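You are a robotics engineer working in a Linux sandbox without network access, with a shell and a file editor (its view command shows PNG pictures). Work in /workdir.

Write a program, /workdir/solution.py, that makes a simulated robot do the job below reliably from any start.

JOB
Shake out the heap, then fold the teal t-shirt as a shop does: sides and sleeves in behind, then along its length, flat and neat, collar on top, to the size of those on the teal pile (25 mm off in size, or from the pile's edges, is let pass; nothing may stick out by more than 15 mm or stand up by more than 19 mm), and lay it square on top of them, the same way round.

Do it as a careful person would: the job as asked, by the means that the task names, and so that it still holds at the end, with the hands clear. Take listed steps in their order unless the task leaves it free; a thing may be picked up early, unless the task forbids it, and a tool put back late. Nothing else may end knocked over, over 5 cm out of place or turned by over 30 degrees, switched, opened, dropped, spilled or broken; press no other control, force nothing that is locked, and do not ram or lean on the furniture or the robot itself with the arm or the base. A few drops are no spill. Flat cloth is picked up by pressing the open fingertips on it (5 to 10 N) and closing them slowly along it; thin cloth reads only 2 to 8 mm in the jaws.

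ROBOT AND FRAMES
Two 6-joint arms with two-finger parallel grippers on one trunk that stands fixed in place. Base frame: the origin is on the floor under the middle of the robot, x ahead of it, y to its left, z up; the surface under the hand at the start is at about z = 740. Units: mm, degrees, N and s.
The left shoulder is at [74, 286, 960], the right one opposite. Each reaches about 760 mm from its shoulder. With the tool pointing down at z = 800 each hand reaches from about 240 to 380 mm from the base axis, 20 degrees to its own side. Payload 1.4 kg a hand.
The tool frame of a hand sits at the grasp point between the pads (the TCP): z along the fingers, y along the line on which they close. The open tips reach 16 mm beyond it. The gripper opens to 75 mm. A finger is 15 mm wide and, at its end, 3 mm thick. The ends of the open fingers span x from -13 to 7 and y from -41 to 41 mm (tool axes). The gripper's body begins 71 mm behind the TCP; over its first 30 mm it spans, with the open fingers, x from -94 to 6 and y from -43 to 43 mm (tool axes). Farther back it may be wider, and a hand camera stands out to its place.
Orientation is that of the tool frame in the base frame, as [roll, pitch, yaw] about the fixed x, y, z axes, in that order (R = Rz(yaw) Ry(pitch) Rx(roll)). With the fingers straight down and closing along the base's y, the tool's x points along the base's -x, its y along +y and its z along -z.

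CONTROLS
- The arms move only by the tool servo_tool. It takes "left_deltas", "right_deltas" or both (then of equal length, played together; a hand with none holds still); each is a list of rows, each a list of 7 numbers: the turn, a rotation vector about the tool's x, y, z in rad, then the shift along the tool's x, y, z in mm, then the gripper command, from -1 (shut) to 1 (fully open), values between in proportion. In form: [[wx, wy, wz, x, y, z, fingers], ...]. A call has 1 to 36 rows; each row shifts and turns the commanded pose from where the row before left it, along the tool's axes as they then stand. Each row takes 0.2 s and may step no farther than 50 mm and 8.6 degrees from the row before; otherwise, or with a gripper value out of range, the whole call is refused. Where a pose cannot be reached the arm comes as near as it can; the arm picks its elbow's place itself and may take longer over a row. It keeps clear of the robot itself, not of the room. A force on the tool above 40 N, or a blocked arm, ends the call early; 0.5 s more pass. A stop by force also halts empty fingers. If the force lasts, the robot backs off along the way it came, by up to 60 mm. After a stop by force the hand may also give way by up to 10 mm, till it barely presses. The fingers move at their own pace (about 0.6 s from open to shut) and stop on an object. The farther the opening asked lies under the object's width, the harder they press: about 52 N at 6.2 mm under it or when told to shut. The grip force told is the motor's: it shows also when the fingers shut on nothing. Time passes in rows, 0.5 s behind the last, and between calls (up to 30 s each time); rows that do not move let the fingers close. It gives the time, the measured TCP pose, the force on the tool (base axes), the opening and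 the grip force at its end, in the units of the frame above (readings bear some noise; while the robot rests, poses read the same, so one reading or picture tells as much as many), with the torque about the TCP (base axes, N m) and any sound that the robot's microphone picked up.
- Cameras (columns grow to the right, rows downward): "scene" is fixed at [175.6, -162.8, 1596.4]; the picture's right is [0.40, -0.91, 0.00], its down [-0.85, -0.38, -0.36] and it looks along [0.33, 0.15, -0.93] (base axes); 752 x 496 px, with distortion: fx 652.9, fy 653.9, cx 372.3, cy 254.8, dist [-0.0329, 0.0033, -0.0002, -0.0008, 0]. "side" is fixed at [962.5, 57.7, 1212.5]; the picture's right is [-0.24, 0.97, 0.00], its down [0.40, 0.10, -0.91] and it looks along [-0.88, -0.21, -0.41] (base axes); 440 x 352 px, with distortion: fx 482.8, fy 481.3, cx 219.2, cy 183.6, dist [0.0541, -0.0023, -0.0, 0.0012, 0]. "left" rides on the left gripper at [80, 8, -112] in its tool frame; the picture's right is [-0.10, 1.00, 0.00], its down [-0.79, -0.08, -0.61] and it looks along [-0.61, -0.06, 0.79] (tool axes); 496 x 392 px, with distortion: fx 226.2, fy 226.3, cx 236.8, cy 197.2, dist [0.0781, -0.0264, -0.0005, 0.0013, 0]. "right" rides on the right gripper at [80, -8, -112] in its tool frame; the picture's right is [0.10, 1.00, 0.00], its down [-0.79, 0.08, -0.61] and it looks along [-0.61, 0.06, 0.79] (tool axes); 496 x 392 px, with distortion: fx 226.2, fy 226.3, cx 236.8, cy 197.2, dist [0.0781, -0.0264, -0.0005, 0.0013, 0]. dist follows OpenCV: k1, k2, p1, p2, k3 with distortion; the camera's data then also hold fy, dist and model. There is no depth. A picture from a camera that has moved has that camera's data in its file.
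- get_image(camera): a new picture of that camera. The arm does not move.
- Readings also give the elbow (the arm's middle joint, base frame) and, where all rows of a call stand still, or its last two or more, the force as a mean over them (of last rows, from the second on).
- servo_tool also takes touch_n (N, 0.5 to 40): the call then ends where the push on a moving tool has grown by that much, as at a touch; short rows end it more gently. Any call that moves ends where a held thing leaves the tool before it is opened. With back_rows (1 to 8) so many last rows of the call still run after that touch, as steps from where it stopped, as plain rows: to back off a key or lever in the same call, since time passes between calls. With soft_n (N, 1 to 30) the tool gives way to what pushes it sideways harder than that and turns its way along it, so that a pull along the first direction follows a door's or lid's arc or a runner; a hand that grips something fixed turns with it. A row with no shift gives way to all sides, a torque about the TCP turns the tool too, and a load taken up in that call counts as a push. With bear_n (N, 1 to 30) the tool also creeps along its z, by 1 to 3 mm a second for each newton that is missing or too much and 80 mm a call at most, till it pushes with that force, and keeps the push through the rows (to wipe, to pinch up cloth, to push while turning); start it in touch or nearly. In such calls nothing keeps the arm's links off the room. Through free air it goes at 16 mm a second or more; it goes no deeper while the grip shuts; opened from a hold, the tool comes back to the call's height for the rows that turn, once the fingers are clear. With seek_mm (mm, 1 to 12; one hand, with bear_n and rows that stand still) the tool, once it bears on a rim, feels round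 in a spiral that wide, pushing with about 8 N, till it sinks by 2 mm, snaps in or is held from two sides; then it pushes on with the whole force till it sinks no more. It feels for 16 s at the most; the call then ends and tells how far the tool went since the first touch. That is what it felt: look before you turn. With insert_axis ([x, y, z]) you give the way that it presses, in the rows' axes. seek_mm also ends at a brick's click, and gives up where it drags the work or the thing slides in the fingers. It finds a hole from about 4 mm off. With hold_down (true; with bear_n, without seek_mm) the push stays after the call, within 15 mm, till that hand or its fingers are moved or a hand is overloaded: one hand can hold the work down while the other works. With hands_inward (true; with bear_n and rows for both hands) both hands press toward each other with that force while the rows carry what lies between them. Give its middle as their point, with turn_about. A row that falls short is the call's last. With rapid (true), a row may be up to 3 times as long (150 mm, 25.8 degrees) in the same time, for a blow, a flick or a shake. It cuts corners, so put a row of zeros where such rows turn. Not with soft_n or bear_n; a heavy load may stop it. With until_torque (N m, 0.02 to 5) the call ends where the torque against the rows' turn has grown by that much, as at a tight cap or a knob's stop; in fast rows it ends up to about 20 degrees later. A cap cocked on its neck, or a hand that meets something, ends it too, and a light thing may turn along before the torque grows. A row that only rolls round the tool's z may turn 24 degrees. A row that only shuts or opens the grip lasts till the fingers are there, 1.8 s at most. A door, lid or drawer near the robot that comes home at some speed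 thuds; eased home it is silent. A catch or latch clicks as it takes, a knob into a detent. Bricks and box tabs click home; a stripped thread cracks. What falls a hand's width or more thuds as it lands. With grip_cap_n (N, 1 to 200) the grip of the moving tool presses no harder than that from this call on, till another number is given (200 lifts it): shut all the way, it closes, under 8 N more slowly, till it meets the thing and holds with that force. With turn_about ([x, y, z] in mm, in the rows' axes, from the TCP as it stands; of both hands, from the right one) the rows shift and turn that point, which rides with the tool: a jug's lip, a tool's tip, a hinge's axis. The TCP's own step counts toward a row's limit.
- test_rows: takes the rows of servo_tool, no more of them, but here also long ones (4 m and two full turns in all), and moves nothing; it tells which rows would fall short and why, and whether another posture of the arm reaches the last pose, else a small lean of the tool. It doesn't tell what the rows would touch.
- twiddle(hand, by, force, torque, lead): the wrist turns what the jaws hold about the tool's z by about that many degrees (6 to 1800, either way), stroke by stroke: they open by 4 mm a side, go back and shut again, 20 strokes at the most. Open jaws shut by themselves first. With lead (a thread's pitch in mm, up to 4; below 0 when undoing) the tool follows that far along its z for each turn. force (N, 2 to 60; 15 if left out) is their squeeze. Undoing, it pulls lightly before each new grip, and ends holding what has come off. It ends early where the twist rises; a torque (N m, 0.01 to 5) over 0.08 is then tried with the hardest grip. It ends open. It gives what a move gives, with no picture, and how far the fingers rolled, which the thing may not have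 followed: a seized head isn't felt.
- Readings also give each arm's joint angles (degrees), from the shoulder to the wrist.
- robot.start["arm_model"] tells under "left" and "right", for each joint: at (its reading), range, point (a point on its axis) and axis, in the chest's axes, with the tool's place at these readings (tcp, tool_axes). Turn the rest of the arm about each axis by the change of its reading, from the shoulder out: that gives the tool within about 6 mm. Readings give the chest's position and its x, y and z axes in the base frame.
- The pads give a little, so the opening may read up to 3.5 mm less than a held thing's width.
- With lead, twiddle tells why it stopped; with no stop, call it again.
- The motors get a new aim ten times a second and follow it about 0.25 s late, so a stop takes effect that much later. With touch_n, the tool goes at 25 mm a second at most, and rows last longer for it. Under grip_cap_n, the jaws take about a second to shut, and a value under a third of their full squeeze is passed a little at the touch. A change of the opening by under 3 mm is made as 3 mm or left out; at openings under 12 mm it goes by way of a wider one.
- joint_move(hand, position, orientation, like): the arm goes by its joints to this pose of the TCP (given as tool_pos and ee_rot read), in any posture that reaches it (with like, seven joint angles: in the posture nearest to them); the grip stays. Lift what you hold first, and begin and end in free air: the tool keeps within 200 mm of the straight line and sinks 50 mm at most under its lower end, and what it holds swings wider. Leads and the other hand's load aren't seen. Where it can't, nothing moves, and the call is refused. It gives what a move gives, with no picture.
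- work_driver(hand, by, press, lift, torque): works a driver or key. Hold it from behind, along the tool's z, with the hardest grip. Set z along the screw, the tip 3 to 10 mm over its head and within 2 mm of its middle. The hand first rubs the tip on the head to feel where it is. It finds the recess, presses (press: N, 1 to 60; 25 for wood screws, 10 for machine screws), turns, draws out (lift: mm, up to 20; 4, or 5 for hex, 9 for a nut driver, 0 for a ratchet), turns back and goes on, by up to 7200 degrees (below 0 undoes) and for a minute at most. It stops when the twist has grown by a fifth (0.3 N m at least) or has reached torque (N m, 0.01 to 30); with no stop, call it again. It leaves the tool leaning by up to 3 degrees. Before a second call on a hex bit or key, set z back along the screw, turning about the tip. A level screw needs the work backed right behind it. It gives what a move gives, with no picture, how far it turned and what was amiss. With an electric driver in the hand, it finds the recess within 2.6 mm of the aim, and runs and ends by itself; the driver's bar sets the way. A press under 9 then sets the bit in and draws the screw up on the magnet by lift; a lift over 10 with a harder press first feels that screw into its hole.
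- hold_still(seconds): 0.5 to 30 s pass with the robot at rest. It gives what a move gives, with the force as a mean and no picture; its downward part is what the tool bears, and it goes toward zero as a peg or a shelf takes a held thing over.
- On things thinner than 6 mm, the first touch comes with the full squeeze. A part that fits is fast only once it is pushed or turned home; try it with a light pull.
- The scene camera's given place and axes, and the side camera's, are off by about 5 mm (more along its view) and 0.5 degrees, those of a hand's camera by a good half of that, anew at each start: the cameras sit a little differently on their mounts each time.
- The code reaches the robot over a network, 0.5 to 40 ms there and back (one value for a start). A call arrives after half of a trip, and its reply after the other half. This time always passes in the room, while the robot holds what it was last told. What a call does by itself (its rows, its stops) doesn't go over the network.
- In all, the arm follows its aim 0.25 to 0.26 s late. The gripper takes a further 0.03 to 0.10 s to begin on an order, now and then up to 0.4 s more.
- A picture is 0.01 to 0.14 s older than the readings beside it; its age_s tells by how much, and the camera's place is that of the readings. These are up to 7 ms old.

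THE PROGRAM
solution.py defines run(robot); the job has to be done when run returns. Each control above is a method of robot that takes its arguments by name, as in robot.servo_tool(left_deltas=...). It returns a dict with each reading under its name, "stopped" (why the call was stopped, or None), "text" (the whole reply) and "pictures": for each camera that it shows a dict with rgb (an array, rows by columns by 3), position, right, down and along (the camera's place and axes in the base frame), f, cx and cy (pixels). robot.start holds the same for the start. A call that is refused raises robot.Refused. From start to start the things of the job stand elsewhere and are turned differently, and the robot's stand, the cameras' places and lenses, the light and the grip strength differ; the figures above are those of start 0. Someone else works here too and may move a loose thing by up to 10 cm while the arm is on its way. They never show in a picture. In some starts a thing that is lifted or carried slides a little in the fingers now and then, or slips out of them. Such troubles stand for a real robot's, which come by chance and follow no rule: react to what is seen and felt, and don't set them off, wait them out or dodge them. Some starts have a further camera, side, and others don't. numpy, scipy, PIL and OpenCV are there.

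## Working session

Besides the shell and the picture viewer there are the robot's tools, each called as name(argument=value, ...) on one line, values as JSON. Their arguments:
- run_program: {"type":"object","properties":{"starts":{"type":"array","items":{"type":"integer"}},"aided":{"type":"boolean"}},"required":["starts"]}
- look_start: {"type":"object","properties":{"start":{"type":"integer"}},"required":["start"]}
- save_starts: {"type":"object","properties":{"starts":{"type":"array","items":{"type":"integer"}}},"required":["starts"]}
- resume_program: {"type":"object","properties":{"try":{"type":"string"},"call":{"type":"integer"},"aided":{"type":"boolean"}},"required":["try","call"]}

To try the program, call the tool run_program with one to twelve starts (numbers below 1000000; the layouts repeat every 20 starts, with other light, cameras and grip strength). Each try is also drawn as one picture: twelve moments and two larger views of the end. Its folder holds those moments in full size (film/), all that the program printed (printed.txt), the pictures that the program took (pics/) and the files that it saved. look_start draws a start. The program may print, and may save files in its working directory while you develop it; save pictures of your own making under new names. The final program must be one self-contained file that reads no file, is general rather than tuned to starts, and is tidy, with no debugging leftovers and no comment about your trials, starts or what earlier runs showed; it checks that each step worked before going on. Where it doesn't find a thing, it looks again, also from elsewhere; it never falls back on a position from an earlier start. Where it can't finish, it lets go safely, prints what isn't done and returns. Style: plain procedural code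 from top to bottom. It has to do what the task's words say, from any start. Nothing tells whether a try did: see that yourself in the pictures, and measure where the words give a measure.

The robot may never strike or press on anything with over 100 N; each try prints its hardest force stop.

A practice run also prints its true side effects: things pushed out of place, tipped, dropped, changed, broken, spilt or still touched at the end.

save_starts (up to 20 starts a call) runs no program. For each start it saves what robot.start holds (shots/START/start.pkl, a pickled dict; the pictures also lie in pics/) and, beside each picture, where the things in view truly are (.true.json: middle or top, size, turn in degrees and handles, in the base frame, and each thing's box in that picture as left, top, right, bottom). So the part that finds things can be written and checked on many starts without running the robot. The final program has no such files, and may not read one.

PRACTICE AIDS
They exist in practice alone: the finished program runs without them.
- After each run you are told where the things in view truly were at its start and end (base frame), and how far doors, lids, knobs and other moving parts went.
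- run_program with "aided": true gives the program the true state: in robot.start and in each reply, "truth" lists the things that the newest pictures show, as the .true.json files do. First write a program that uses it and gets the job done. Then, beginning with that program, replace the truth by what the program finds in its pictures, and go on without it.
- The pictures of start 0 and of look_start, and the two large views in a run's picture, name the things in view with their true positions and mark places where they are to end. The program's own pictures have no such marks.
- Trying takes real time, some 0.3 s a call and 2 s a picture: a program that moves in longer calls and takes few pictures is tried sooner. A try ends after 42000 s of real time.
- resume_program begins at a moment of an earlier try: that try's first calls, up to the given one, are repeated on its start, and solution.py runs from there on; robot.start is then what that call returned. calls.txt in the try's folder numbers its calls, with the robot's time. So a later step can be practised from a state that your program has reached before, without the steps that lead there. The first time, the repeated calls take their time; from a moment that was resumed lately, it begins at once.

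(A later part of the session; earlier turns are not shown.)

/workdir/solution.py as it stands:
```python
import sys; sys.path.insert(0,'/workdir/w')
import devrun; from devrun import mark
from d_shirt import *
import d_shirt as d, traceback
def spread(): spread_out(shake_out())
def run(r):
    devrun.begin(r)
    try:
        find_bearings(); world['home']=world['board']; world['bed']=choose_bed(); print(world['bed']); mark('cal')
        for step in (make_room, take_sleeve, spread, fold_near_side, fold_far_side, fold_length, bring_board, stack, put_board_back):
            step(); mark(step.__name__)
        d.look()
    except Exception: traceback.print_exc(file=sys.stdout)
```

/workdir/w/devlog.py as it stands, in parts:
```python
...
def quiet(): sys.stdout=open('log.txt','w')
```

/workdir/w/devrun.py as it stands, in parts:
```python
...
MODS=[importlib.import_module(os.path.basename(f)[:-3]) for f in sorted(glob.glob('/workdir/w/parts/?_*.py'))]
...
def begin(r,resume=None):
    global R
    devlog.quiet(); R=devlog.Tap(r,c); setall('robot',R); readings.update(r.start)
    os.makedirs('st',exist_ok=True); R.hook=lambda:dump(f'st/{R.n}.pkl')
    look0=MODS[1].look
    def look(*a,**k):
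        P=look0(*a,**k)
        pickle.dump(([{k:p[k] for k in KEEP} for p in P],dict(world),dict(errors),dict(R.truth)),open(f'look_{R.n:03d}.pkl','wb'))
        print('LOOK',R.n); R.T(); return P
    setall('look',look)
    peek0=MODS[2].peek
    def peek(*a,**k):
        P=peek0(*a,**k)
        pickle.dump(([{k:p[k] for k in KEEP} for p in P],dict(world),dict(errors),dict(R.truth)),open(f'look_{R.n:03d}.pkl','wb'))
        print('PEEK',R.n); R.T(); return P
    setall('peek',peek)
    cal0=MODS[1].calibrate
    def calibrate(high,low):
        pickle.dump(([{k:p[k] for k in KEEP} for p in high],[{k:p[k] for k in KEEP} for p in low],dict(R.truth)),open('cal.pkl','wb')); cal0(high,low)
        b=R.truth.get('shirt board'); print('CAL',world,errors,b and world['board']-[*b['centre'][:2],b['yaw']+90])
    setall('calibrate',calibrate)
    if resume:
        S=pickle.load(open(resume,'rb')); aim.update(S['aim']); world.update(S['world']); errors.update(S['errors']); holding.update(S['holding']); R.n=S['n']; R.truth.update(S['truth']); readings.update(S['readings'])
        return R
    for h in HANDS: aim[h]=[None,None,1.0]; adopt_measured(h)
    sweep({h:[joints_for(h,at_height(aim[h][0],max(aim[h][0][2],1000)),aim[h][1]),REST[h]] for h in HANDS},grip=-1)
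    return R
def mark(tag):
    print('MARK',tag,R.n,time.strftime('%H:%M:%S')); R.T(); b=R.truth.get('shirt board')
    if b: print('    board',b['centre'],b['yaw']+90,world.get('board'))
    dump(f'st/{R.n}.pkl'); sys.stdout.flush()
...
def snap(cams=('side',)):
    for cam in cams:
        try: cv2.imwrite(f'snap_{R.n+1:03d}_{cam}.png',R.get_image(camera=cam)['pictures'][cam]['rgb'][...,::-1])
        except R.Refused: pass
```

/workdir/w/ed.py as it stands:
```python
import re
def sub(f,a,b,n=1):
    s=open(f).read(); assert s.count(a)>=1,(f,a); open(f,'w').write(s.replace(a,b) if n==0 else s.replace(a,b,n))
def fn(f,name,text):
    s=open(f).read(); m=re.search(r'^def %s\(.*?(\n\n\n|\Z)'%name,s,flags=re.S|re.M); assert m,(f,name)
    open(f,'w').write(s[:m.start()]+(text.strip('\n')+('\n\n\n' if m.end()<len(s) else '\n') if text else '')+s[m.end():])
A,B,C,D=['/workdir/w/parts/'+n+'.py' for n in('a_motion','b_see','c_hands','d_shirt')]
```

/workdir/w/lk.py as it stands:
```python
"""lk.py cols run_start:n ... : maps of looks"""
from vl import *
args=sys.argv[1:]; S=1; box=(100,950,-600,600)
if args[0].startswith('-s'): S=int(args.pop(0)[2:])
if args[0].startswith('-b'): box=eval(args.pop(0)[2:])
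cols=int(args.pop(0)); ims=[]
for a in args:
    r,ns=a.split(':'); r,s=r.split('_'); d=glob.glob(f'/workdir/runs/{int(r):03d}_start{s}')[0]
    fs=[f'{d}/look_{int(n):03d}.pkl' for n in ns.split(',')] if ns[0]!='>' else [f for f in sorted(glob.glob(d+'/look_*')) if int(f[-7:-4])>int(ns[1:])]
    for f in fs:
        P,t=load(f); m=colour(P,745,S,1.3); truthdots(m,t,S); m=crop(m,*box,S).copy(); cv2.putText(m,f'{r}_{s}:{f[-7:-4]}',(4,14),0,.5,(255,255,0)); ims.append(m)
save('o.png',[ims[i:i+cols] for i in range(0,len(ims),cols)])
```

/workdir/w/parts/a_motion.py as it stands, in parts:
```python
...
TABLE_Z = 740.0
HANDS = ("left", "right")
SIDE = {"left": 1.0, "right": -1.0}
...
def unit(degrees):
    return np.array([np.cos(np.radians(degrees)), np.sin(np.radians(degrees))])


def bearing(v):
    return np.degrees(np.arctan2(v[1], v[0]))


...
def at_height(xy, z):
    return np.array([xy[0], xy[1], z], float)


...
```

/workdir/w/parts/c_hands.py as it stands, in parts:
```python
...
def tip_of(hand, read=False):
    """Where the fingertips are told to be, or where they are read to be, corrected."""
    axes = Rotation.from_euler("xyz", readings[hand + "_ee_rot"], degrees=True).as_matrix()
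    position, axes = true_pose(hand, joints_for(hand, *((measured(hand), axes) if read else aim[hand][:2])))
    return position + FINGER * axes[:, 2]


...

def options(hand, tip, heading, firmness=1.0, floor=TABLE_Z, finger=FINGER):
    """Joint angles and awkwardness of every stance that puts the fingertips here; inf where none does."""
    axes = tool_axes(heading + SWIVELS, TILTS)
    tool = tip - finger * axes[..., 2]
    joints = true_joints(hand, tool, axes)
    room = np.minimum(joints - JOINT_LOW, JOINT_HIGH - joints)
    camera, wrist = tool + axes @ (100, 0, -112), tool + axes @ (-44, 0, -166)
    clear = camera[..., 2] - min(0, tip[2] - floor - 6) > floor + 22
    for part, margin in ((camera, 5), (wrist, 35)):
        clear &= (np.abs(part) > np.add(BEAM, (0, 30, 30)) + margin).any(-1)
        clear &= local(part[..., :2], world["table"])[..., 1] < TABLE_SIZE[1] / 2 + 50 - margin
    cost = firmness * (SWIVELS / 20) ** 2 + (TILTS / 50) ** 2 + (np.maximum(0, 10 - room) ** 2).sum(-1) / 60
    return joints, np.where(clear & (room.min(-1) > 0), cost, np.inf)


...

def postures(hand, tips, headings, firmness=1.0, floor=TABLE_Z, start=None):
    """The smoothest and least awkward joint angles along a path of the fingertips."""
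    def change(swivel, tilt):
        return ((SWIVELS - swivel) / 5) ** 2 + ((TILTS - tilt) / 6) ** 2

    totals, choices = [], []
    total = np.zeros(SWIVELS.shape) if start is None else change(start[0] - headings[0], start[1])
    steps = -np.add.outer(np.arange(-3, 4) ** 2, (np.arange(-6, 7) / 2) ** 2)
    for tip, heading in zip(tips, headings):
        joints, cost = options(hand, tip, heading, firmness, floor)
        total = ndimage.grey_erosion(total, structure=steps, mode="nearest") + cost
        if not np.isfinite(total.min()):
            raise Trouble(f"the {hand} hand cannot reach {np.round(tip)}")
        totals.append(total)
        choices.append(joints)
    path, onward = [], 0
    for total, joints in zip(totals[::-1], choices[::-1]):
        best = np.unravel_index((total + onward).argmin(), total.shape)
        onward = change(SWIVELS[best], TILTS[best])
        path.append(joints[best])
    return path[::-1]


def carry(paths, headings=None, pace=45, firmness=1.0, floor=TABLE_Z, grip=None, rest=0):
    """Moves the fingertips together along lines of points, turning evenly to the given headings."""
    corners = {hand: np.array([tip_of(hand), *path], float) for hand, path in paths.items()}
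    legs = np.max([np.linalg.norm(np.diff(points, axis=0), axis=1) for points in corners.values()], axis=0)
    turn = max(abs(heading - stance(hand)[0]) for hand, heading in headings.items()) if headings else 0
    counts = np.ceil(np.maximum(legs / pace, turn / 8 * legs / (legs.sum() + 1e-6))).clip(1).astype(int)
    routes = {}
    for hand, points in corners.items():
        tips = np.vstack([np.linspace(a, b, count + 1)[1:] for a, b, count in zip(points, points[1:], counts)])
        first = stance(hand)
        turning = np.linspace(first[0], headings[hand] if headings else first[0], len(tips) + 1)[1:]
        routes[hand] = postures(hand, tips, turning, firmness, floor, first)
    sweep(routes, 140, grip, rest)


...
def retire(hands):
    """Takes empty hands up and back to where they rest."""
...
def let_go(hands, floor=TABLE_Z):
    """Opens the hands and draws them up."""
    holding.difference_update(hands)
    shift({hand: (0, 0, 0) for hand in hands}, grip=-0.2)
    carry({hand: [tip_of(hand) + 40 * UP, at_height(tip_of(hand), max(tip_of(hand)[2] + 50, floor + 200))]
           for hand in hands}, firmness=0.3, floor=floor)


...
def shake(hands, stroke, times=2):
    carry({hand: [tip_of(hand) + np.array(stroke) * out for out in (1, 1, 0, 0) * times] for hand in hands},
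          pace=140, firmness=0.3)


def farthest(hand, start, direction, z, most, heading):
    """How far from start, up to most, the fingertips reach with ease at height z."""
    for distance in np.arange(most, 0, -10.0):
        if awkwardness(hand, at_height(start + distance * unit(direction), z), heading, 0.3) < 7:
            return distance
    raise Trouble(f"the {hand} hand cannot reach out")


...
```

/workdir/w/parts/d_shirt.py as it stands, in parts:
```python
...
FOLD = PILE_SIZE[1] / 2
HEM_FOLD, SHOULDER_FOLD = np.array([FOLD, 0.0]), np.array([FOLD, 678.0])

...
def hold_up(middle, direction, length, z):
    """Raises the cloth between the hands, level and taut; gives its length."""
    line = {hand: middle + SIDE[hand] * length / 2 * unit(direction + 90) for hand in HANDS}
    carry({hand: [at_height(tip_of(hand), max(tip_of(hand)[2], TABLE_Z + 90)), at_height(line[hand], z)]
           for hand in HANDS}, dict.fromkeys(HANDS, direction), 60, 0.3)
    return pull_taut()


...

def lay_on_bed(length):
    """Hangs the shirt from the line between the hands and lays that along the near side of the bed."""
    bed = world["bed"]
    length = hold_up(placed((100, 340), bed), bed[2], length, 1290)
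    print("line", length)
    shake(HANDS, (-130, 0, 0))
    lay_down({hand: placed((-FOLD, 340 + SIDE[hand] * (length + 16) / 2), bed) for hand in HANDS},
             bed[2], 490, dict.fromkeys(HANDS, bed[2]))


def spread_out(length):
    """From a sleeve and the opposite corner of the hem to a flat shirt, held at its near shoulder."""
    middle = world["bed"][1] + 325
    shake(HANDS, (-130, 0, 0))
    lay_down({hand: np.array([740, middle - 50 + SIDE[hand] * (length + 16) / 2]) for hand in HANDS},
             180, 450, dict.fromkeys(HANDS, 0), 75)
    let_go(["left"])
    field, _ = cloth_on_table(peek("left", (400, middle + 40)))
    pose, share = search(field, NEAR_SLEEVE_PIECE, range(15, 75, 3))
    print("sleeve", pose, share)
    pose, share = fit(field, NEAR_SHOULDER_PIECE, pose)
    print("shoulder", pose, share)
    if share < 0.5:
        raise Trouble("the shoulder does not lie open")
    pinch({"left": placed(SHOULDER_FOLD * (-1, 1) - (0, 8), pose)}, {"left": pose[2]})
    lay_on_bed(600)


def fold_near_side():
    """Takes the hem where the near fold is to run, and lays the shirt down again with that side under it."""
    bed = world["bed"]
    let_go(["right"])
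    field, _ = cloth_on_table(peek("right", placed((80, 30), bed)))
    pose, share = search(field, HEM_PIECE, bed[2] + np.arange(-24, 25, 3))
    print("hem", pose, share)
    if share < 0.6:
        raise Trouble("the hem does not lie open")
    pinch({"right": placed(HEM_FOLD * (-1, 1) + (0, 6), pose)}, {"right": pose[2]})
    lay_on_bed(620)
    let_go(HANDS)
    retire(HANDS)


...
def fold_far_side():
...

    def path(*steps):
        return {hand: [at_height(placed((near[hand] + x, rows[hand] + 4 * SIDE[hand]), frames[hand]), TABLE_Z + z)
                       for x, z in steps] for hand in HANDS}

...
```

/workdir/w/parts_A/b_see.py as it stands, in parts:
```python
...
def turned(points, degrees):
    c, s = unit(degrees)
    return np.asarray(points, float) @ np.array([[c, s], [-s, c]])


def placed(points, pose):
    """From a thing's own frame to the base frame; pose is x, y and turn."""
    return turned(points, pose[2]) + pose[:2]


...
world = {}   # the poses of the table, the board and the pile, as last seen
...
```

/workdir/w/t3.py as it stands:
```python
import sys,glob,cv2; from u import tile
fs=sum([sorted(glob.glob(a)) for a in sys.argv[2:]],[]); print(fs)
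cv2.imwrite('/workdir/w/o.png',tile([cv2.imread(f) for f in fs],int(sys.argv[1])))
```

View /workdir/w/o.png

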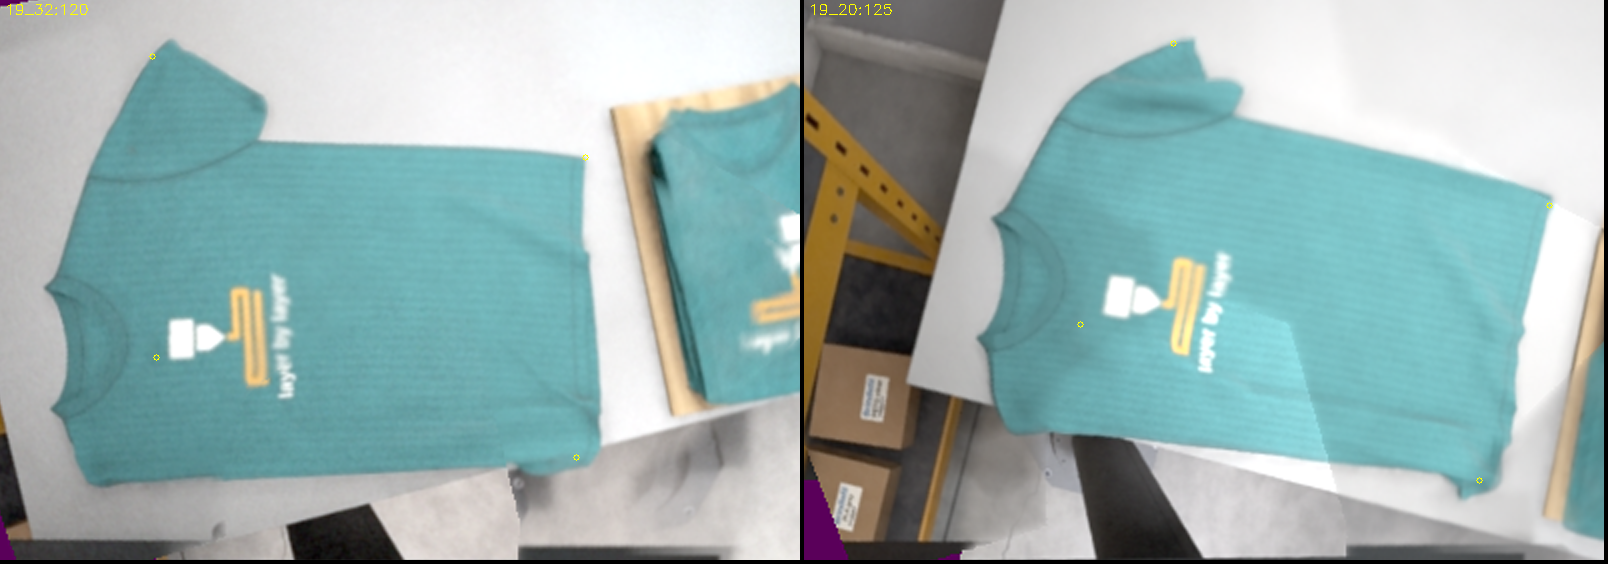

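```bash
cd /workdir/w; python3 - <<'EOF'
from ed import *
fn(D,'lay_on_bed','''
def lay_on_bed():
    """Swings the shirt out from its near shoulder and hem corner, and draws it flat onto the bed."""
    bed, headings = world["bed"], dict.fromkeys(HANDS, world["bed"][2])
    half = np.linalg.norm(tip_of("left") - tip_of("right")) / 2 - 10
    ends = {hand: placed((DRAG - 180, 340) + SIDE[hand] * half * unit(83), bed) for hand in HANDS}
    outs = {hand: ends[hand] + farthest(hand, ends[hand], bed[2], TABLE_Z + 480, 480, bed[2]) * unit(bed[2])
            for hand in HANDS}
    carry({hand: [at_height(outs[hand], TABLE_Z + z) for z in (480, 330)] for hand in HANDS}, headings, 125, 0.3)
    carry({hand: [at_height(ends[hand], TABLE_Z + 12)] for hand in HANDS}, headings, 40, 0.3)
''')
sub(D,'    lay_on_bed(600)','''    print("line", hold_up(placed((40, 340), world["bed"]), world["bed"][2], 600, 1290))
    shake(HANDS, (-130, 0, 0))
    lay_on_bed()''')
sub(D,'HEM_FOLD, SHOULDER_FOLD =','DRAG = 100.0   # how far the shirt is drawn along as a side goes under it\nHEM_FOLD, SHOULDER_FOLD =')
sub(D,'''    lay_on_bed(620)
    let_go(HANDS)
    retire(HANDS)''','    tuck(-1)')
sub(D,'placed((80, 30), bed)','placed((DRAG + 20, 30), bed)')
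sub(D,'def fold_near_side','''def tuck(side):
    """Lifts the fold line between the hands till the side beyond it hangs free, and draws the shirt over that."""
    spots = {hand: tip_of(hand, read=True)[:2] for hand in HANDS}
    turn = bearing(spots["left"] - spots["right"]) - 90

    def path(*steps):
        return {hand: [at_height(spots[hand] + turned((side * out, 8 * SIDE[hand]), turn), TABLE_Z + z)
                       for out, z in steps] for hand in HANDS}

    carry(path((-20, 50), (-110, 165), (-195, 245)), dict.fromkeys(HANDS, turn), 40)
    devrun.snap()
    carry(path((-10, 75), (DRAG - 20, 22), (DRAG, 8)), pace=30)
    devrun.snap()
    let_go(HANDS)
    retire(HANDS)


def fold_near_side''')
s=open(D).read(); a=s.index('\n    def path(*steps):\n        return {hand: [at_height(placed((near'); b=s.index('\n\nSTRIP')
open(D,'w').write(s[:a]+'    tuck(1)\n'+s[b:])
sub('devrun.py',"    devlog.quiet();","    MODS[3].devrun=sys.modules[__name__]; devlog.quiet();")
sub('t_fake.py',"V='-v'","d.devrun=devrun; devrun.snap=lambda *a:0\nV='-v'")
EOF
cat > mk.py <<'EOF'
"""mk.py try call 'code' : driver that resumes"""
import sys
t,n,code=sys.argv[1:4]
open('/workdir/solution.py','w').write(f'''import sys; sys.path.insert(0,'/workdir/w')
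import devrun; from devrun import mark, snap
from d_shirt import *
import d_shirt as d, traceback
def steps(*fs):
    for f in fs: f(); mark(f.__name__)
def run(r):
    R=devrun.begin(r,'/workdir/runs/{t}/st/{n}.pkl')
    try:
        {code}
    except Exception: traceback.print_exc(file=sys.stdout)
''')
EOF
python3 t_fake.py 20 27 32 2>&1 | grep -vE "^(sleeve|shoulder|line|hem|near|strip|diag)|^  [a-z<]"; python3 mk.py 019_start32 91 "carry({h:[tip_of(h)-(60,0,0)] for h in HANDS},firmness=.3); shake(HANDS,(-130,0,0)); steps(lay_on_bed,fold_near_side,fold_far_side); d.look(); snap()"
```

```text
== 20 [ 554.4 -423.   -14.6] [ 385. -430.   -8.]
last):
  File "/workdir/w/t_fake.py", line 26, in <module>
    t0=time.time(); t=F.t; f(); print(' ',f.__name__,round(time.time()-t0,1),round(F.t-t),world['board'] if 'o' in f.__name__[-4:] else '')
                           ~^^
  File "/workdir/w/parts/d_shirt.py", line 234, in fold_near_side
    tuck(-1)
    ~~~~^^^^
  File "/workdir/w/parts/d_shirt.py", line 218, in tuck
    carry(path((-10, 75), (DRAG - 20, 22), (DRAG, 8)), pace=30)
    ~~~~~^^^^^^^^^^^^^^^^^^^^^^^^^^^^^^^^^^^^^^^^^^^^^^^^^^^^^^
  File "/workdir/w/parts/c_hands.py", line 76, in carry
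    routes[hand] = postures(hand, tips, turning, firmness, floor, first)
                   ~~~~~~~~^^^^^^^^^^^^^^^^^^^^^^^^^^^^^^^^^^^^^^^^^^^^^
  File "/workdir/w/parts/c_hands.py", line 54, in postures
    raise Trouble(f"the {hand} hand cannot reach {np.round(tip)}")
a_motion.Trouble: the right hand cannot reach [ 146. -383.  748.]

Traceback (most recent call last):
  File "/workdir/w/t_fake.py", line 9, in <module>
    F=fake.Fake(); holding.clear()
  File "/workdir/w/fake.py", line 8, in __init__
    s.p={h:list(pose_for(h,REST[h]))+[1.] for h in HANDS}; s.t=0; s.start=s.rd(); s.L=length
                                                                          ~~~~^^
  File "/workdir/w/fake.py", line 14, in rd
    if n>s.L: P['left']-=d/n*(n-s.L)/2; P['right']+=d/n*(n-s.L)/2
         ^^^
AttributeError: 'Fake' object has no attribute 'L'
```

resume_program(try="019_start32", call=91, aided=true)

```text
start 32: the program ran to its end; ended at 163 s after 28 calls; force stops 0; side effects: shirt board was pushed out of place; picture: runs/020_start32/film.png
truly, at the start (base frame, mm): teal t-shirt middle [468.0, 49.0, 784.0], its own corners (two of the hem, then the upper outer ends) [[500.0, -40.0, 744.0], [448.0, 55.0, 742.0], [610.0, 3.0, 752.0], [428.0, -33.0, 741.0]], the middle of its top edge [472.0, 163.0, 745.0], 12% lying open
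truly, at the end (base frame, mm): teal t-shirt middle [416.0, 105.0, 742.0], its own corners (two of the hem, then the upper outer ends) [[230.0, -203.0, 630.0], [611.0, -254.0, 742.0], [738.0, 277.0, 749.0], [373.0, 257.0, 743.0]], the middle of its top edge [392.0, 402.0, 742.0], 82% lying open; folded teal t-shirt middle [515.0, -474.0, 777.0], turned -78.0 degrees; folded teal t-shirt middle [522.0, -478.0, 758.0], turned -80.0 degrees
truly, parts that move: smoked cupboard door turns from 0 (shut) to 110 (open) degrees: 0 at the start, 0 to 0 on the way, 0 at the end
```

```bash
cd /workdir/w; cat ../runs/020*/log.txt | cut -c1-170 | awk '/^    T/{if($0==last)next; last=$0} {print}'; python3 lk.py -s2 -b150,950,-450,480 3 '20_32:>0'
```

```text
#92 8r 125.2s 2  |l 410,394,1305 e1,-16,-8 F2,-4,2 w2.3 |r 462,-242,1278 e0,15,-4 F1,4,0 w3.8
    T [[465, -236, 1278], [444, -198, 895], [456, 336, 808], [398, 261, 1108]] neck [442, 418, 1173] open 0.11 top 1305.0
#93 25r 128.3s 12R  |l 408,395,1303 e-1,-15,-9 F0,-3,-2 w2.3 |r 460,-242,1276 e-2,15,-7 F-1,3,-3 w3.8
    T [[462, -236, 1275], [612, -187, 917], [591, 344, 829], [398, 261, 1107]] neck [455, 417, 1172] open 0.31 top 1303.0
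#94 19r 130.5s 6R  |l 780,401,1080 e5,-11,-4 F3,-1,-1 w2.3 |r 783,-214,1046 e0,11,-9 F3,2,-1 w3.8
    T [[785, -210, 1055], [911, -181, 742], [898, 322, 741], [793, 284, 877]] neck [838, 429, 964] open 0.23 top 1085.0
#95 34r 134.3s 16R  |l 337,382,773 e0,-8,-0 F2,-1,0 w2.3 |r 318,-252,762 e7,8,3 F2,1,0 w3.8
    T [[317, -251, 750], [706, -254, 742], [806, 269, 741], [476, 248, 742]] neck [485, 395, 742] open 0.8 top 774.0
MARK lay_on_bed 95 22:17:56
    board [524.0, -476.0, 744.0] 11.0 [ 521.6 -477.7   10.9]
#96 9r 135.3s 1  |r 313,-257,761 e2,3,2 F1,-1,0 w29.8
#97 15r 136.8s 5  |r 307,-260,946 e-2,-0,-3 F0,0,-1 w29.8
    T [[305, -264, 742], [702, -253, 742], [806, 269, 741], [475, 251, 742]] neck [485, 396, 742] open 0.8 top 769.0
#98 10r 138.0s 3R  |r 360,-236,1041 e-2,-1,-0 F-3,0,-2 w0.0
#100 11r 139.2s 3R  |r 492,-231,1022 e-4,3,0 F-1,0,0 w0.0
    T [[305, -264, 742], [702, -253, 742], [806, 269, 741], [475, 251, 742]] neck [486, 396, 742] open 0.8 top 769.0
PEEK 101
hem [ 475.8 -246.5   -2.6] 1.0
#102 17r 140.9s 4R  |r 336,-237,828 e2,-2,3 F0,-0,1 w52.5
#103 11r 141.8s 2  |r 337,-236,777 e2,-1,4 F1,-1,0 w52.5
#104 12r 142.9s 3  |r 336,-236,759 e3,-1,18 F-1,-1,13 w52.3
    T [[307, -264, 742], [702, -253, 742], [806, 269, 741], [475, 251, 742]] neck [486, 396, 742] open 0.8 top 769.0
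#105 16r 144.3s 1  |r 339,-226,758 e6,9,17 F-1,1,12 w2.9
#106 27r 146.8s 9  |l 536,379,1002 e-1,-7,-1 F-6,-2,-3 w2.3 |r 524,-227,999 e-2,9,3 F-6,1,-3 w2.9
    T [[504, -255, 966], [699, -254, 742], [806, 269, 741], [504, 257, 806]] neck [579, 392, 854] open 0.46 top 1014.0
#108 28r 150.2s 14  |l 249,387,766 e5,-7,4 F0,-2,2 w2.3 |r 250,-228,766 e7,4,2 F-1,1,1 w2.7
    T [[223, -250, 726], [613, -255, 742], [738, 277, 749], [372, 257, 743]] neck [390, 400, 742] open 0.81 top 780.0
#110 8r 151.2s 1  |l 247,392,766 e3,-2,4 F1,-1,-0 w30.4 |r 249,-229,766 e6,3,1 F-0,-0,1 w29.6
#111 11r 152.8s 5  |l 247,391,950 e1,-4,-3 F0,-2,-1 w30.4 |r 238,-232,952 e-2,0,-4 F0,-1,-1 w29.6
#112 9r 154.2s 4R  |l 335,263,1113 e1,2,1 F-1,0,-3 w30.4 |r 336,-298,1108 e-1,2,-3 F-2,1,-3 w29.6
MARK fold_near_side 112 22:21:05
    T [[230, -203, 630], [611, -254, 742], [738, 277, 749], [373, 257, 743]] neck [392, 402, 742] open 0.82 top 768.0
    board [524.0, -476.0, 744.0] 11.0 [ 521.6 -477.7   10.9]
#113 2r 156.5s 9R  |l 469,168,1036 e-1,-1,2 F-3,0,-0 w0.0 |r 351,-114,1104 e-0,1,4 F-0,-0,-0 w0.0
#116 3r 160.2s 15R  |l 371,87,1201 e1,-3,-4 F-0,1,0 w0.0 |r 440,-520,1090 e-4,-0,3 F-3,1,-2 w0.0
#119 2r 162.6s 8R  |l 335,261,1113 e1,-0,2 F2,-0,2 w0.0 |r 337,-301,1112 e0,-1,1 F1,-1,1 w0.0
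LOOK 119
inspect [ 384.6 -244.3   -3.2] 0.5740740740740741 [ 385.7 -245.4   -2.3] 0.9411764705882353 [ 452.  -292.     2.7] 0.5932203389830508 print 0.3448275862068966
Traceback (most recent call last):
  File "solution.py", line 10, in run
    carry({h:[tip_of(h)-(60,0,0)] for h in HANDS},firmness=.3); shake(HANDS,(-130,0,0)); steps(lay_on_bed,fold_near_side,fold_far_side); d.look(); snap()
                                                                                         ~~~~~^^^^^^^^^^^^^^^^^^^^^^^^^^^^^^^^^^^^^^^^^
  File "solution.py", line 6, in steps
    for f in fs: f(); mark(f.__name__)
                 ~^^
  File "/workdir/w/parts/d_shirt.py", line 262, in fold_far_side
    field, hem, top = inspect()
                      ~~~~~~~^^
  File "/workdir/w/parts/d_shirt.py", line 256, in inspect
    raise Trouble("the shirt does not lie flat and face up")
a_motion.Trouble: the shirt does not lie flat and face up
```

View /workdir/w/o.png

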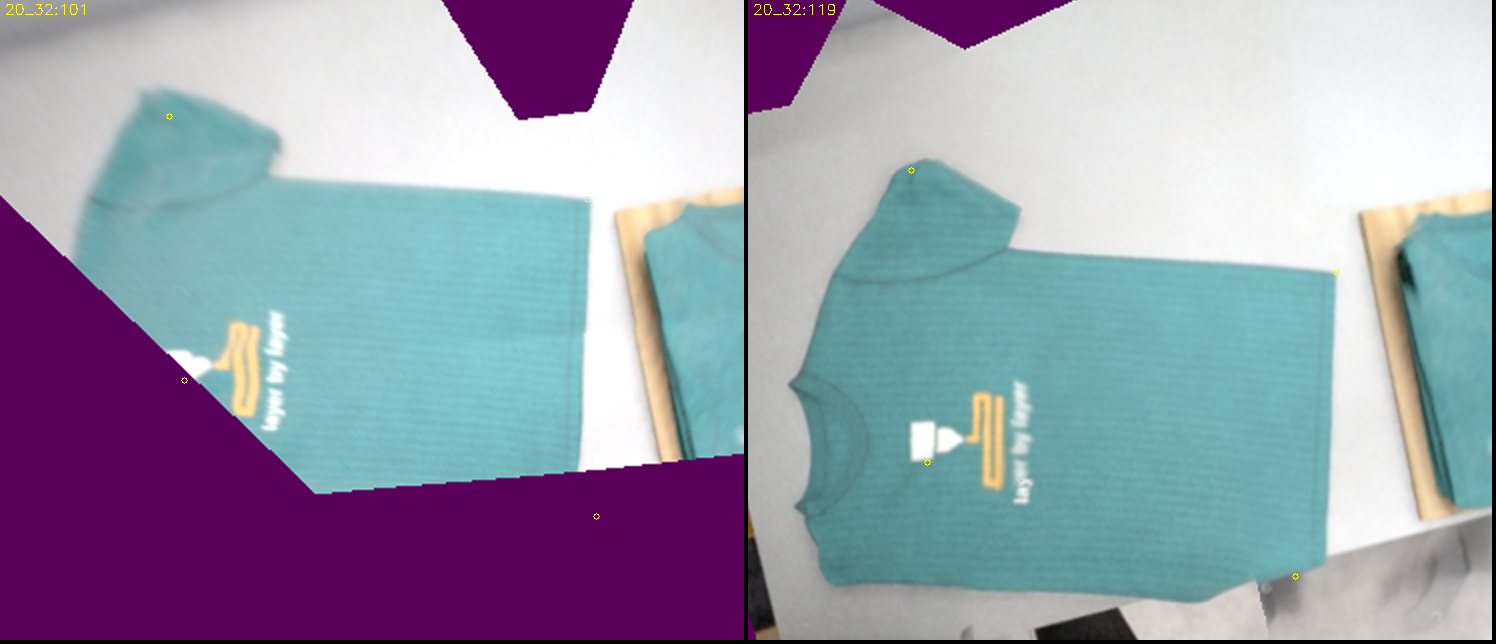

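```bash
cd /workdir/w; ls ../runs/020_start32/film; python3 t3.py 3 ../runs/020_start32/snap* ../runs/020_start32/film/{05,06,07,08}*
```

```text
00_0s.png
01_13s.png
02_29s.png
03_49s.png
04_60s.png
05_71s.png
06_86s.png
07_96s.png
08_109s.png
09_130s.png
10_147s.png
11_163s.png
['../runs/020_start32/snap_107_side.png', '../runs/020_start32/snap_109_side.png', '../runs/020_start32/film/05_71s.png', '../runs/020_start32/film/06_86s.png', '../runs/020_start32/film/07_96s.png', '../runs/020_start32/film/08_109s.png']
```

View /workdir/w/o.png

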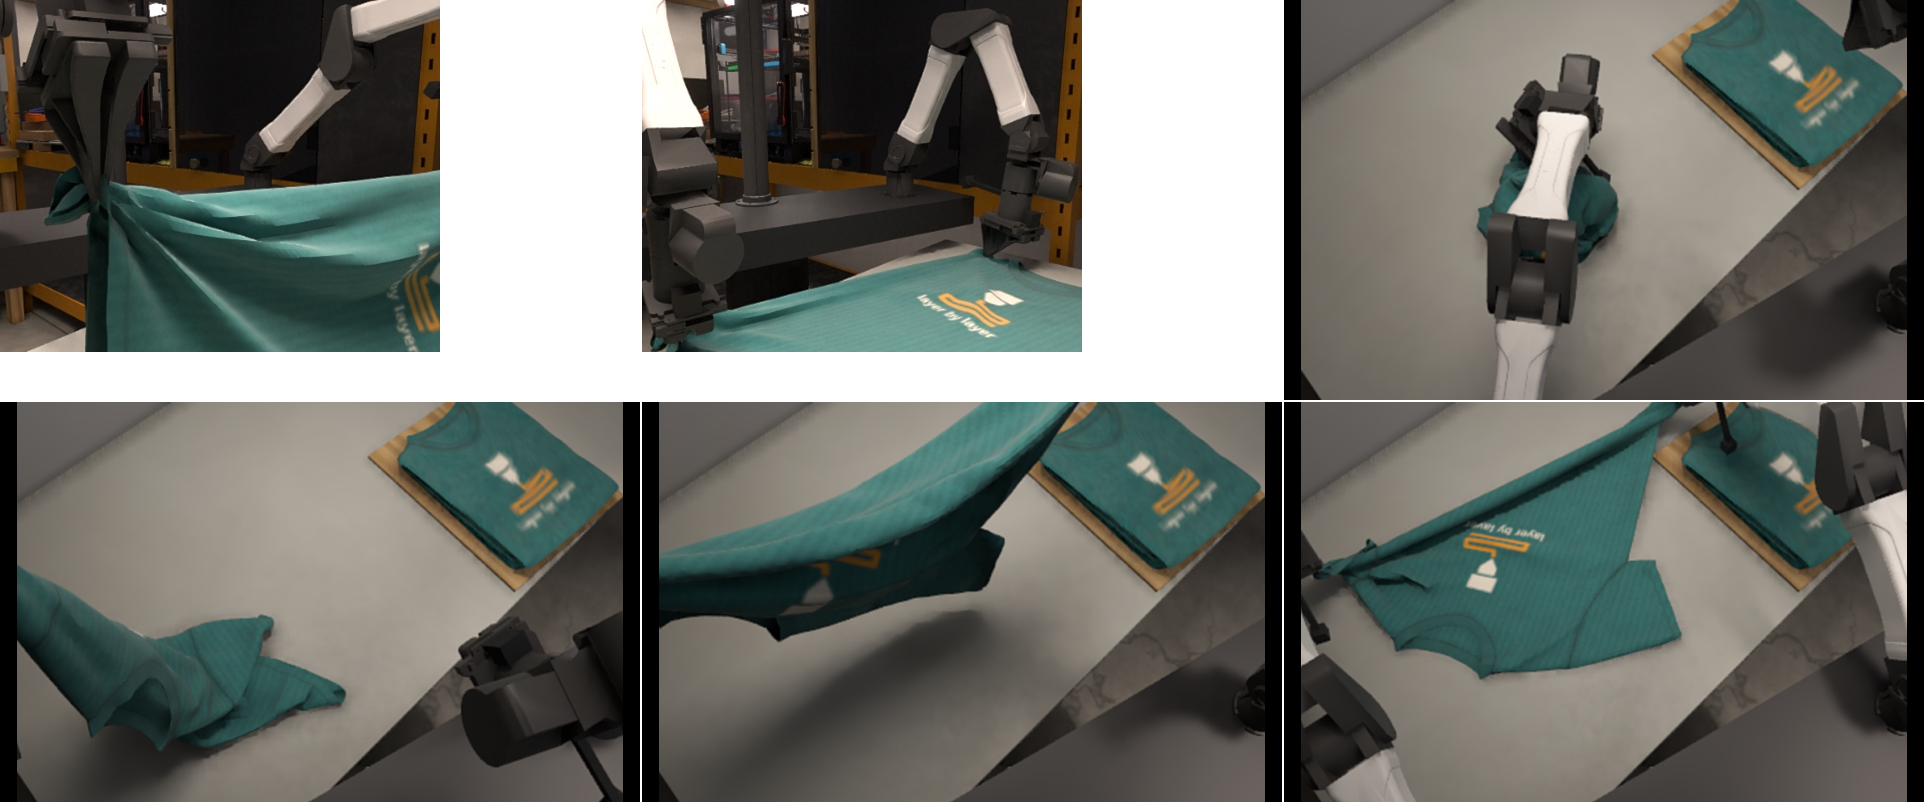

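```bash
cd /workdir/w; python3 mk.py 020_start32 112 "spots={'left':np.array([527.,392]),'right':np.array([521.,-243])}
        pinch(spots,dict.fromkeys(HANDS,0))
        spots={h:tip_of(h,True)[:2] for h in HANDS}; print(spots)
        def go(*st,pace=45): carry({h:[at_height(spots[h]+(-dd,8*SIDE[h]),TABLE_Z+z) for dd,z in st] for h in HANDS},dict.fromkeys(HANDS,0),pace); print('   at',st[-1],[tip_of(h,True) for h in HANDS])
        go((20,50),(110,165),(235,245)); snap(('side',))
        go((235,180)); go((130,115)); snap(('side',)); go((50,65)); snap(('scene',)); go((0,40)); go((-30,10)); snap(('scene',))
        go((-10,50),(80,165),(205,245),(205,180),(-30,10),pace=70); snap(('scene',))
        go((-10,50),(80,165),(170,225),(170,180),(30,90),(-70,45),(-110,10),pace=45); snap(('scene',))
        let_go(HANDS); retire(HANDS); d.look()"
```

```text
(no output)
```

resume_program(try="020_start32", call=112, aided=true)

```text
start 32: the program ran to its end; ended at 188 s after 28 calls; force stops 0; side effects: shirt board was pushed out of place; picture: runs/021_start32/film.png
truly, at the start (base frame, mm): teal t-shirt middle [468.0, 49.0, 784.0], its own corners (two of the hem, then the upper outer ends) [[500.0, -40.0, 744.0], [448.0, 55.0, 742.0], [610.0, 3.0, 752.0], [428.0, -33.0, 741.0]], the middle of its top edge [472.0, 163.0, 745.0], 12% lying open
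truly, at the end (base frame, mm): teal t-shirt middle [479.0, 111.0, 746.0], its own corners (two of the hem, then the upper outer ends) [[261.0, -247.0, 753.0], [645.0, -239.0, 742.0], [488.0, 287.0, 756.0], [457.0, 255.0, 741.0]], the middle of its top edge [502.0, 412.0, 742.0], 71% lying open; folded teal t-shirt middle [515.0, -474.0, 777.0], turned -78.0 degrees; folded teal t-shirt middle [522.0, -478.0, 758.0], turned -80.0 degrees
```

```bash
cd /workdir/w; cat > sl.sh <<'EOF'
cat /workdir/runs/$1*/log.txt | cut -c1-170 | awk '/^    T/{if($0==last)next; last=$0} {print}'
EOF
sh sl.sh 021; python3 t3.py 3 ../runs/021_start32/snap*; head -5 ../runs/020_start32/calls.txt; tail -3 ../runs/020_start32/calls.txt
```

```text
#113 1r 156.0s 6R  |l 525,394,834 e3,0,8 F2,-0,-0 w52.4 |r 519,-245,829 e1,-1,6 F-3,0,-0 w52.6
#114 1r 157.0s 2  |l 526,395,783 e4,1,9 F2,-0,0 w52.4 |r 520,-244,778 e2,-0,7 F0,-0,1 w52.6
#115 6r 158.1s 3  |l 526,394,760 e6,1,21 F-1,0,7 w52.4 |r 524,-242,756 e8,1,19 F1,-0,6 w52.6
#116 16r 159.5s 1  |l 528,390,760 e8,-3,21 F-2,-1,6 w2.9 |r 527,-236,755 e10,7,19 F-2,1,4 w3.5
{'left': array([533.4, 387.9]), 'right': array([ 530. , -235.7])}
#117 26r 162.2s 10  |l 296,396,1003 e2,-7,1 F2,-3,-1 w2.7 |r 296,-241,996 e5,6,-1 F2,2,0 w3.4
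    T [[236, -199, 627], [346, -255, 937], [330, 293, 793], [376, 258, 742]] neck [284, 402, 880] open 0.26 top 999.0
   at (235, 245) [array([300.3, 389. , 986.1]), array([ 300.1, -237.7,  983.9])]
#119 9r 163.2s 2  |l 293,396,941 e-0,-7,4 F1,-1,1 w2.7 |r 295,-241,935 e3,5,3 F1,1,2 w3.4
    T [[223, -168, 604], [340, -255, 875], [335, 293, 745], [376, 258, 742]] neck [291, 408, 821] open 0.26 top 938.0
   at (235, 180) [array([297.9, 388.5, 924. ]), array([ 298.3, -237.8,  923.2])]
#120 11r 164.3s 3  |l 395,394,875 e-3,-6,3 F-4,-3,1 w2.7 |r 394,-240,870 e-4,5,2 F-3,1,-1 w3.4
    T [[223, -166, 603], [435, -255, 808], [367, 298, 744], [377, 257, 741]] neck [331, 413, 774] open 0.44 top 872.0
   at (130, 115) [array([400.1, 389.8, 858.3]), array([ 395.9, -238.1,  856.8])]
#122 13r 165.5s 3  |l 478,393,827 e-0,-5,5 F-5,-2,0 w2.7 |r 477,-238,822 e-1,7,3 F-4,1,-0 w3.4
    T [[223, -181, 613], [515, -251, 759], [372, 293, 748], [377, 257, 741]] neck [390, 407, 744] open 0.57 top 824.0
   at (50, 65) [array([483.1, 390.2, 810.3]), array([ 478.8, -236.7,  807.9])]
#124 10r 166.5s 2  |l 529,393,803 e0,-5,7 F-5,-2,-0 w2.7 |r 527,-237,799 e-2,7,4 F-6,0,1 w3.4
    T [[215, -214, 648], [553, -244, 742], [394, 288, 751], [386, 257, 742]] neck [417, 406, 749] open 0.63 top 801.0
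   at (0, 40) [array([533.4, 390.8, 786.9]), array([ 528.4, -236.7,  783.8])]
#125 7r 167.3s 1  |l 559,393,772 e-0,-4,6 F-6,-1,0 w2.7 |r 559,-237,770 e-0,7,5 F-5,0,1 w3.4
   at (-30, 10) [array([563.1, 391.4, 755.8]), array([ 560. , -236.6,  754.7])]
#127 31r 170.6s 13R  |l 560,393,768 e1,-4,2 F-6,-2,-0 w2.9 |r 561,-237,774 e2,6,9 F-6,1,0 w3.5
    T [[217, -236, 697], [575, -248, 742], [424, 286, 756], [401, 256, 741]] neck [441, 409, 742] open 0.67 top 771.0
   at (-30, 10) [array([564.7, 391.3, 752.5]), array([ 562.3, -236.9,  758.9])]
#129 44r 174.9s 18  |l 636,396,777 e-0,-1,9 F-7,-2,2 w2.9 |r 630,-234,764 e-5,10,3 F-6,0,1 w3.5
    T [[259, -248, 752], [644, -244, 742], [489, 287, 756], [457, 255, 741]] neck [504, 411, 742] open 0.71 top 769.0
   at (-110, 10) [array([643. , 395. , 758.8]), array([ 635.2, -233.3,  753.4])]
#131 12r 175.8s 1  |l 637,396,775 e1,-1,7 F0,1,1 w29.8 |r 634,-240,765 e-2,4,4 F-4,-0,0 w30.6
#132 12r 177.5s 5  |l 636,395,956 e2,-1,-4 F4,0,0 w29.8 |r 632,-245,938 e-0,-1,-9 F6,0,1 w30.6
#133 2r 179.8s 7R  |l 336,260,1115 e1,-1,4 F1,-0,2 w29.8 |r 337,-301,1110 e0,-1,-1 F-1,1,-3 w30.6
#134 2r 182.1s 9R  |l 469,168,1036 e-2,-1,2 F-2,-1,-1 w0.0 |r 351,-116,1104 e-0,-1,5 F0,-1,1 w0.0
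#137 3r 185.8s 15R  |l 372,87,1200 e2,-3,-5 F1,-1,-0 w0.0 |r 441,-521,1090 e-3,-1,2 F-3,0,-1 w0.0
#140 2r 188.3s 8R  |l 336,261,1113 e2,-1,2 F2,-0,1 w0.0 |r 336,-302,1112 e-0,-2,1 F2,-1,2 w0.0
LOOK 140
    T [[261, -247, 753], [645, -239, 742], [488, 287, 756], [457, 255, 741]] neck [502, 412, 742] open 0.71 top 766.0
['../runs/021_start32/snap_118_side.png', '../runs/021_start32/snap_121_side.png', '../runs/021_start32/snap_123_scene.png', '../runs/021_start32/snap_126_scene.png', '../runs/021_start32/snap_128_scene.png', '../runs/021_start32/snap_130_scene.png']
1 1.4 s servo_tool
2 1.4 s get_image
3 3.9 s servo_tool
4 3.9 s get_image
5 4.0 s get_image
117 160.2 s get_image
118 160.3 s get_image
119 162.6 s servo_tool
```

View /workdir/w/o.png

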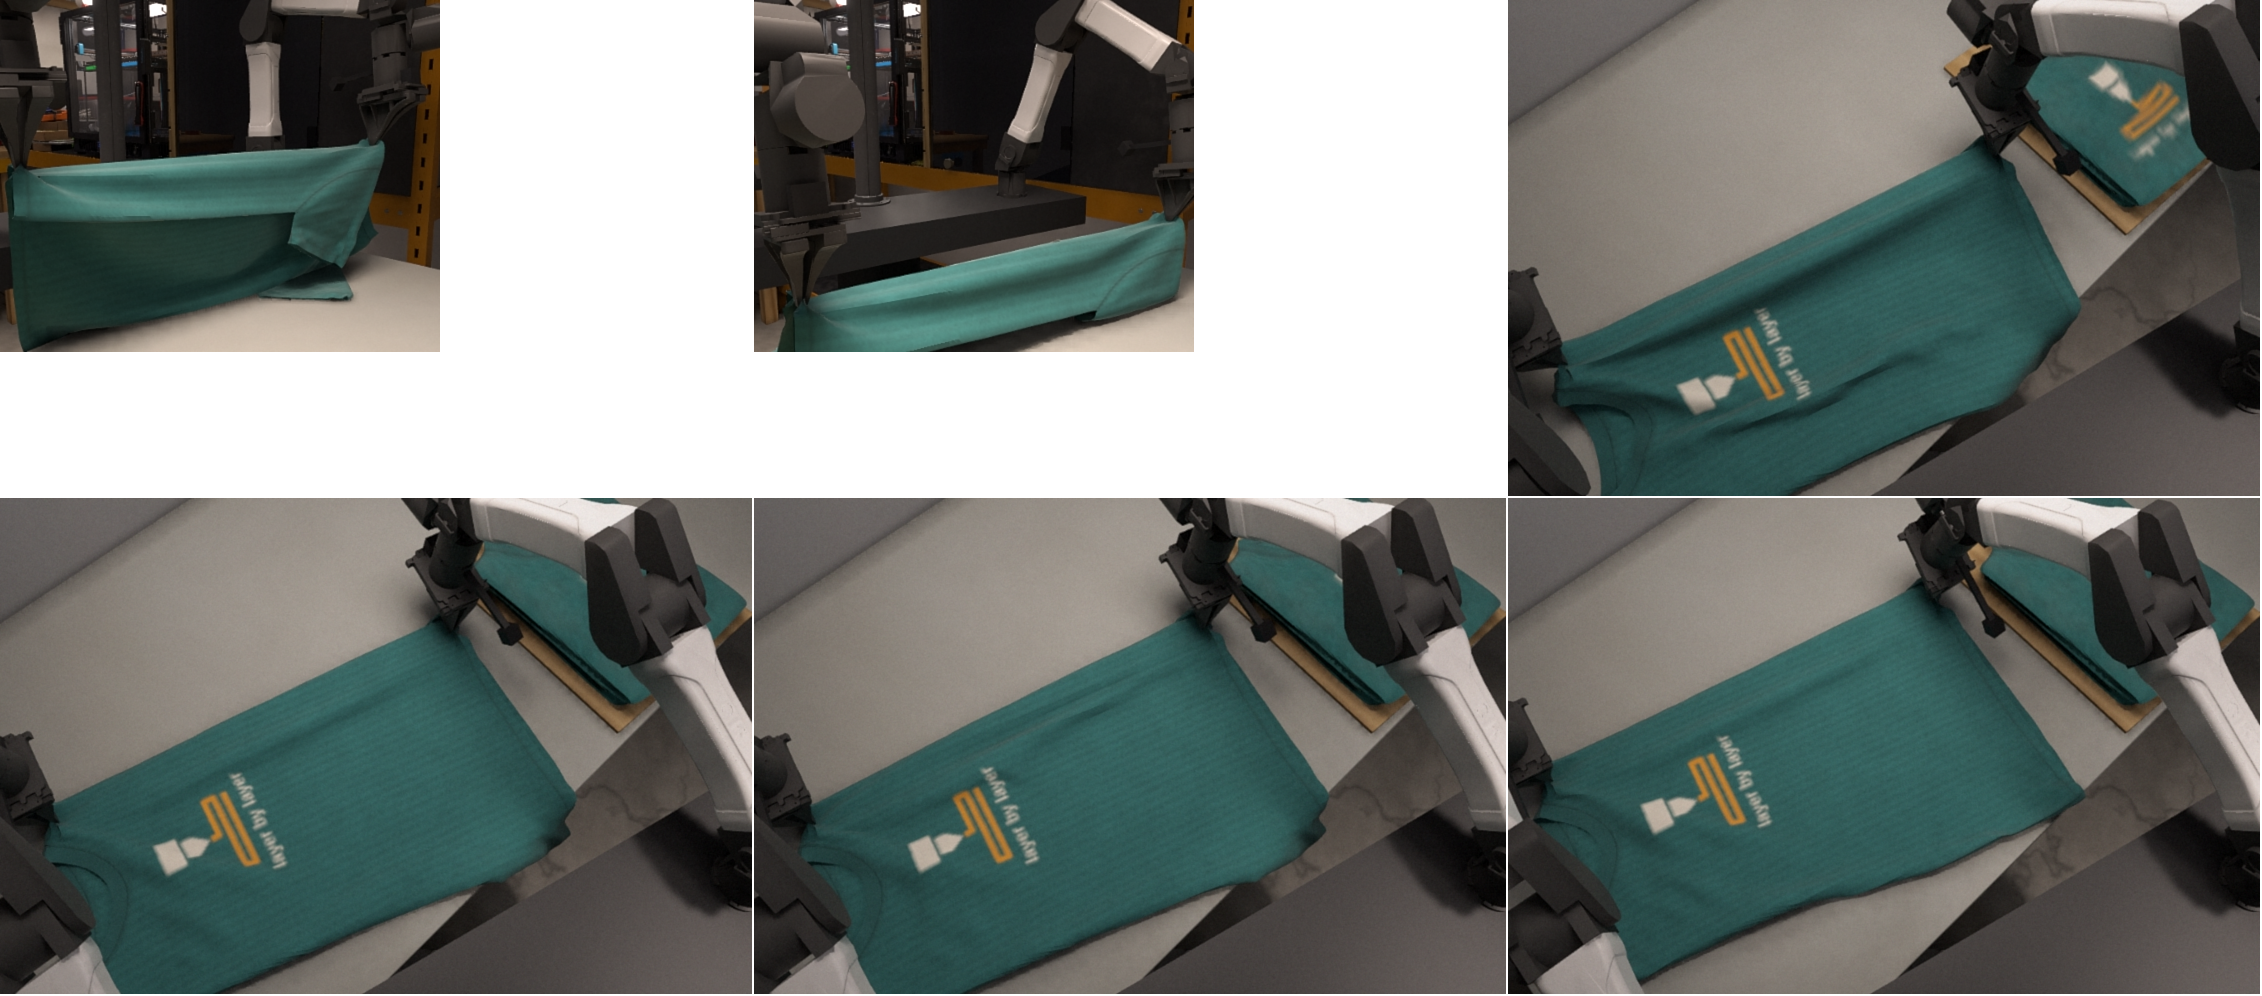

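```bash
cd /workdir/w; python3 - <<'EOF'
from ed import *
sub(C,'floor=TABLE_Z, finger=FINGER):','floor=TABLE_Z, lean=0, finger=FINGER):')
sub(C,'(TILTS / 50) ** 2 + (np.maximum','((TILTS - lean) / (12 if lean else 50)) ** 2\n    cost += (np.maximum')
sub(C,'def postures(hand, tips, headings, firmness=1.0, floor=TABLE_Z, start=None):','def postures(hand, tips, headings, firmness=1.0, floor=TABLE_Z, lean=0, start=None):')
sub(C,'joints, cost = options(hand, tip, heading, firmness, floor)\n        total','joints, cost = options(hand, tip, heading, firmness, floor, lean)\n        total')
sub(C,'floor=TABLE_Z, grip=None, rest=0):','floor=TABLE_Z, lean=0, grip=None, rest=0):')
sub(C,'turning, firmness, floor, first)','turning, firmness, floor, lean, first)')
EOF
python3 mk.py 020_start32 112 "spots={'left':np.array([505.,400]),'right':np.array([478.,-244])}
        pinch(spots,dict.fromkeys(HANDS,0))
        spots={h:tip_of(h,True)[:2] for h in HANDS}; print(spots)
        def go(*st,pace=45,lean=-30): carry({h:[at_height(spots[h]+(-dd,8*SIDE[h]),TABLE_Z+z) for dd,z in st] for h in HANDS},dict.fromkeys(HANDS,0),pace,3,lean=lean); print('   at',st[-1],[tip_of(h,True) for h in HANDS],[stance(h)[1].round() for h in HANDS])
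        go((10,50),(80,165),(170,245)); snap(('side',))
        go((150,200)); go((70,115)); snap(('side',)); go((45,80)); snap(('scene',)); go((20,50)); go((0,10)); snap(('scene',))
        go((10,50),(80,165),(150,200),(110,110),(0,70),(-20,10)); snap(('scene',))
        go((-10,50),(80,165),(130,200),(30,100),(-70,75),(-90,10)); snap(('scene',))
        let_go(HANDS); retire(HANDS); d.look()"
```

```text
(no output)
```

resume_program(try="020_start32", call=112, aided=true)

```text
start 32: the program ran to its end; ended at 187 s after 28 calls; force stops 0; side effects: shirt board was pushed out of place; picture: runs/022_start32/film.png
truly, at the start (base frame, mm): teal t-shirt middle [468.0, 49.0, 784.0], its own corners (two of the hem, then the upper outer ends) [[500.0, -40.0, 744.0], [448.0, 55.0, 742.0], [610.0, 3.0, 752.0], [428.0, -33.0, 741.0]], the middle of its top edge [472.0, 163.0, 745.0], 12% lying open
truly, at the end (base frame, mm): teal t-shirt middle [448.0, 106.0, 746.0], its own corners (two of the hem, then the upper outer ends) [[236.0, -252.0, 739.0], [555.0, -246.0, 741.0], [467.0, 274.0, 741.0], [423.0, 257.0, 741.0]], the middle of its top edge [482.0, 405.0, 742.0], 66% lying open; folded teal t-shirt middle [515.0, -474.0, 777.0], turned -78.0 degrees; folded teal t-shirt middle [522.0, -478.0, 758.0], turned -80.0 degrees
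```

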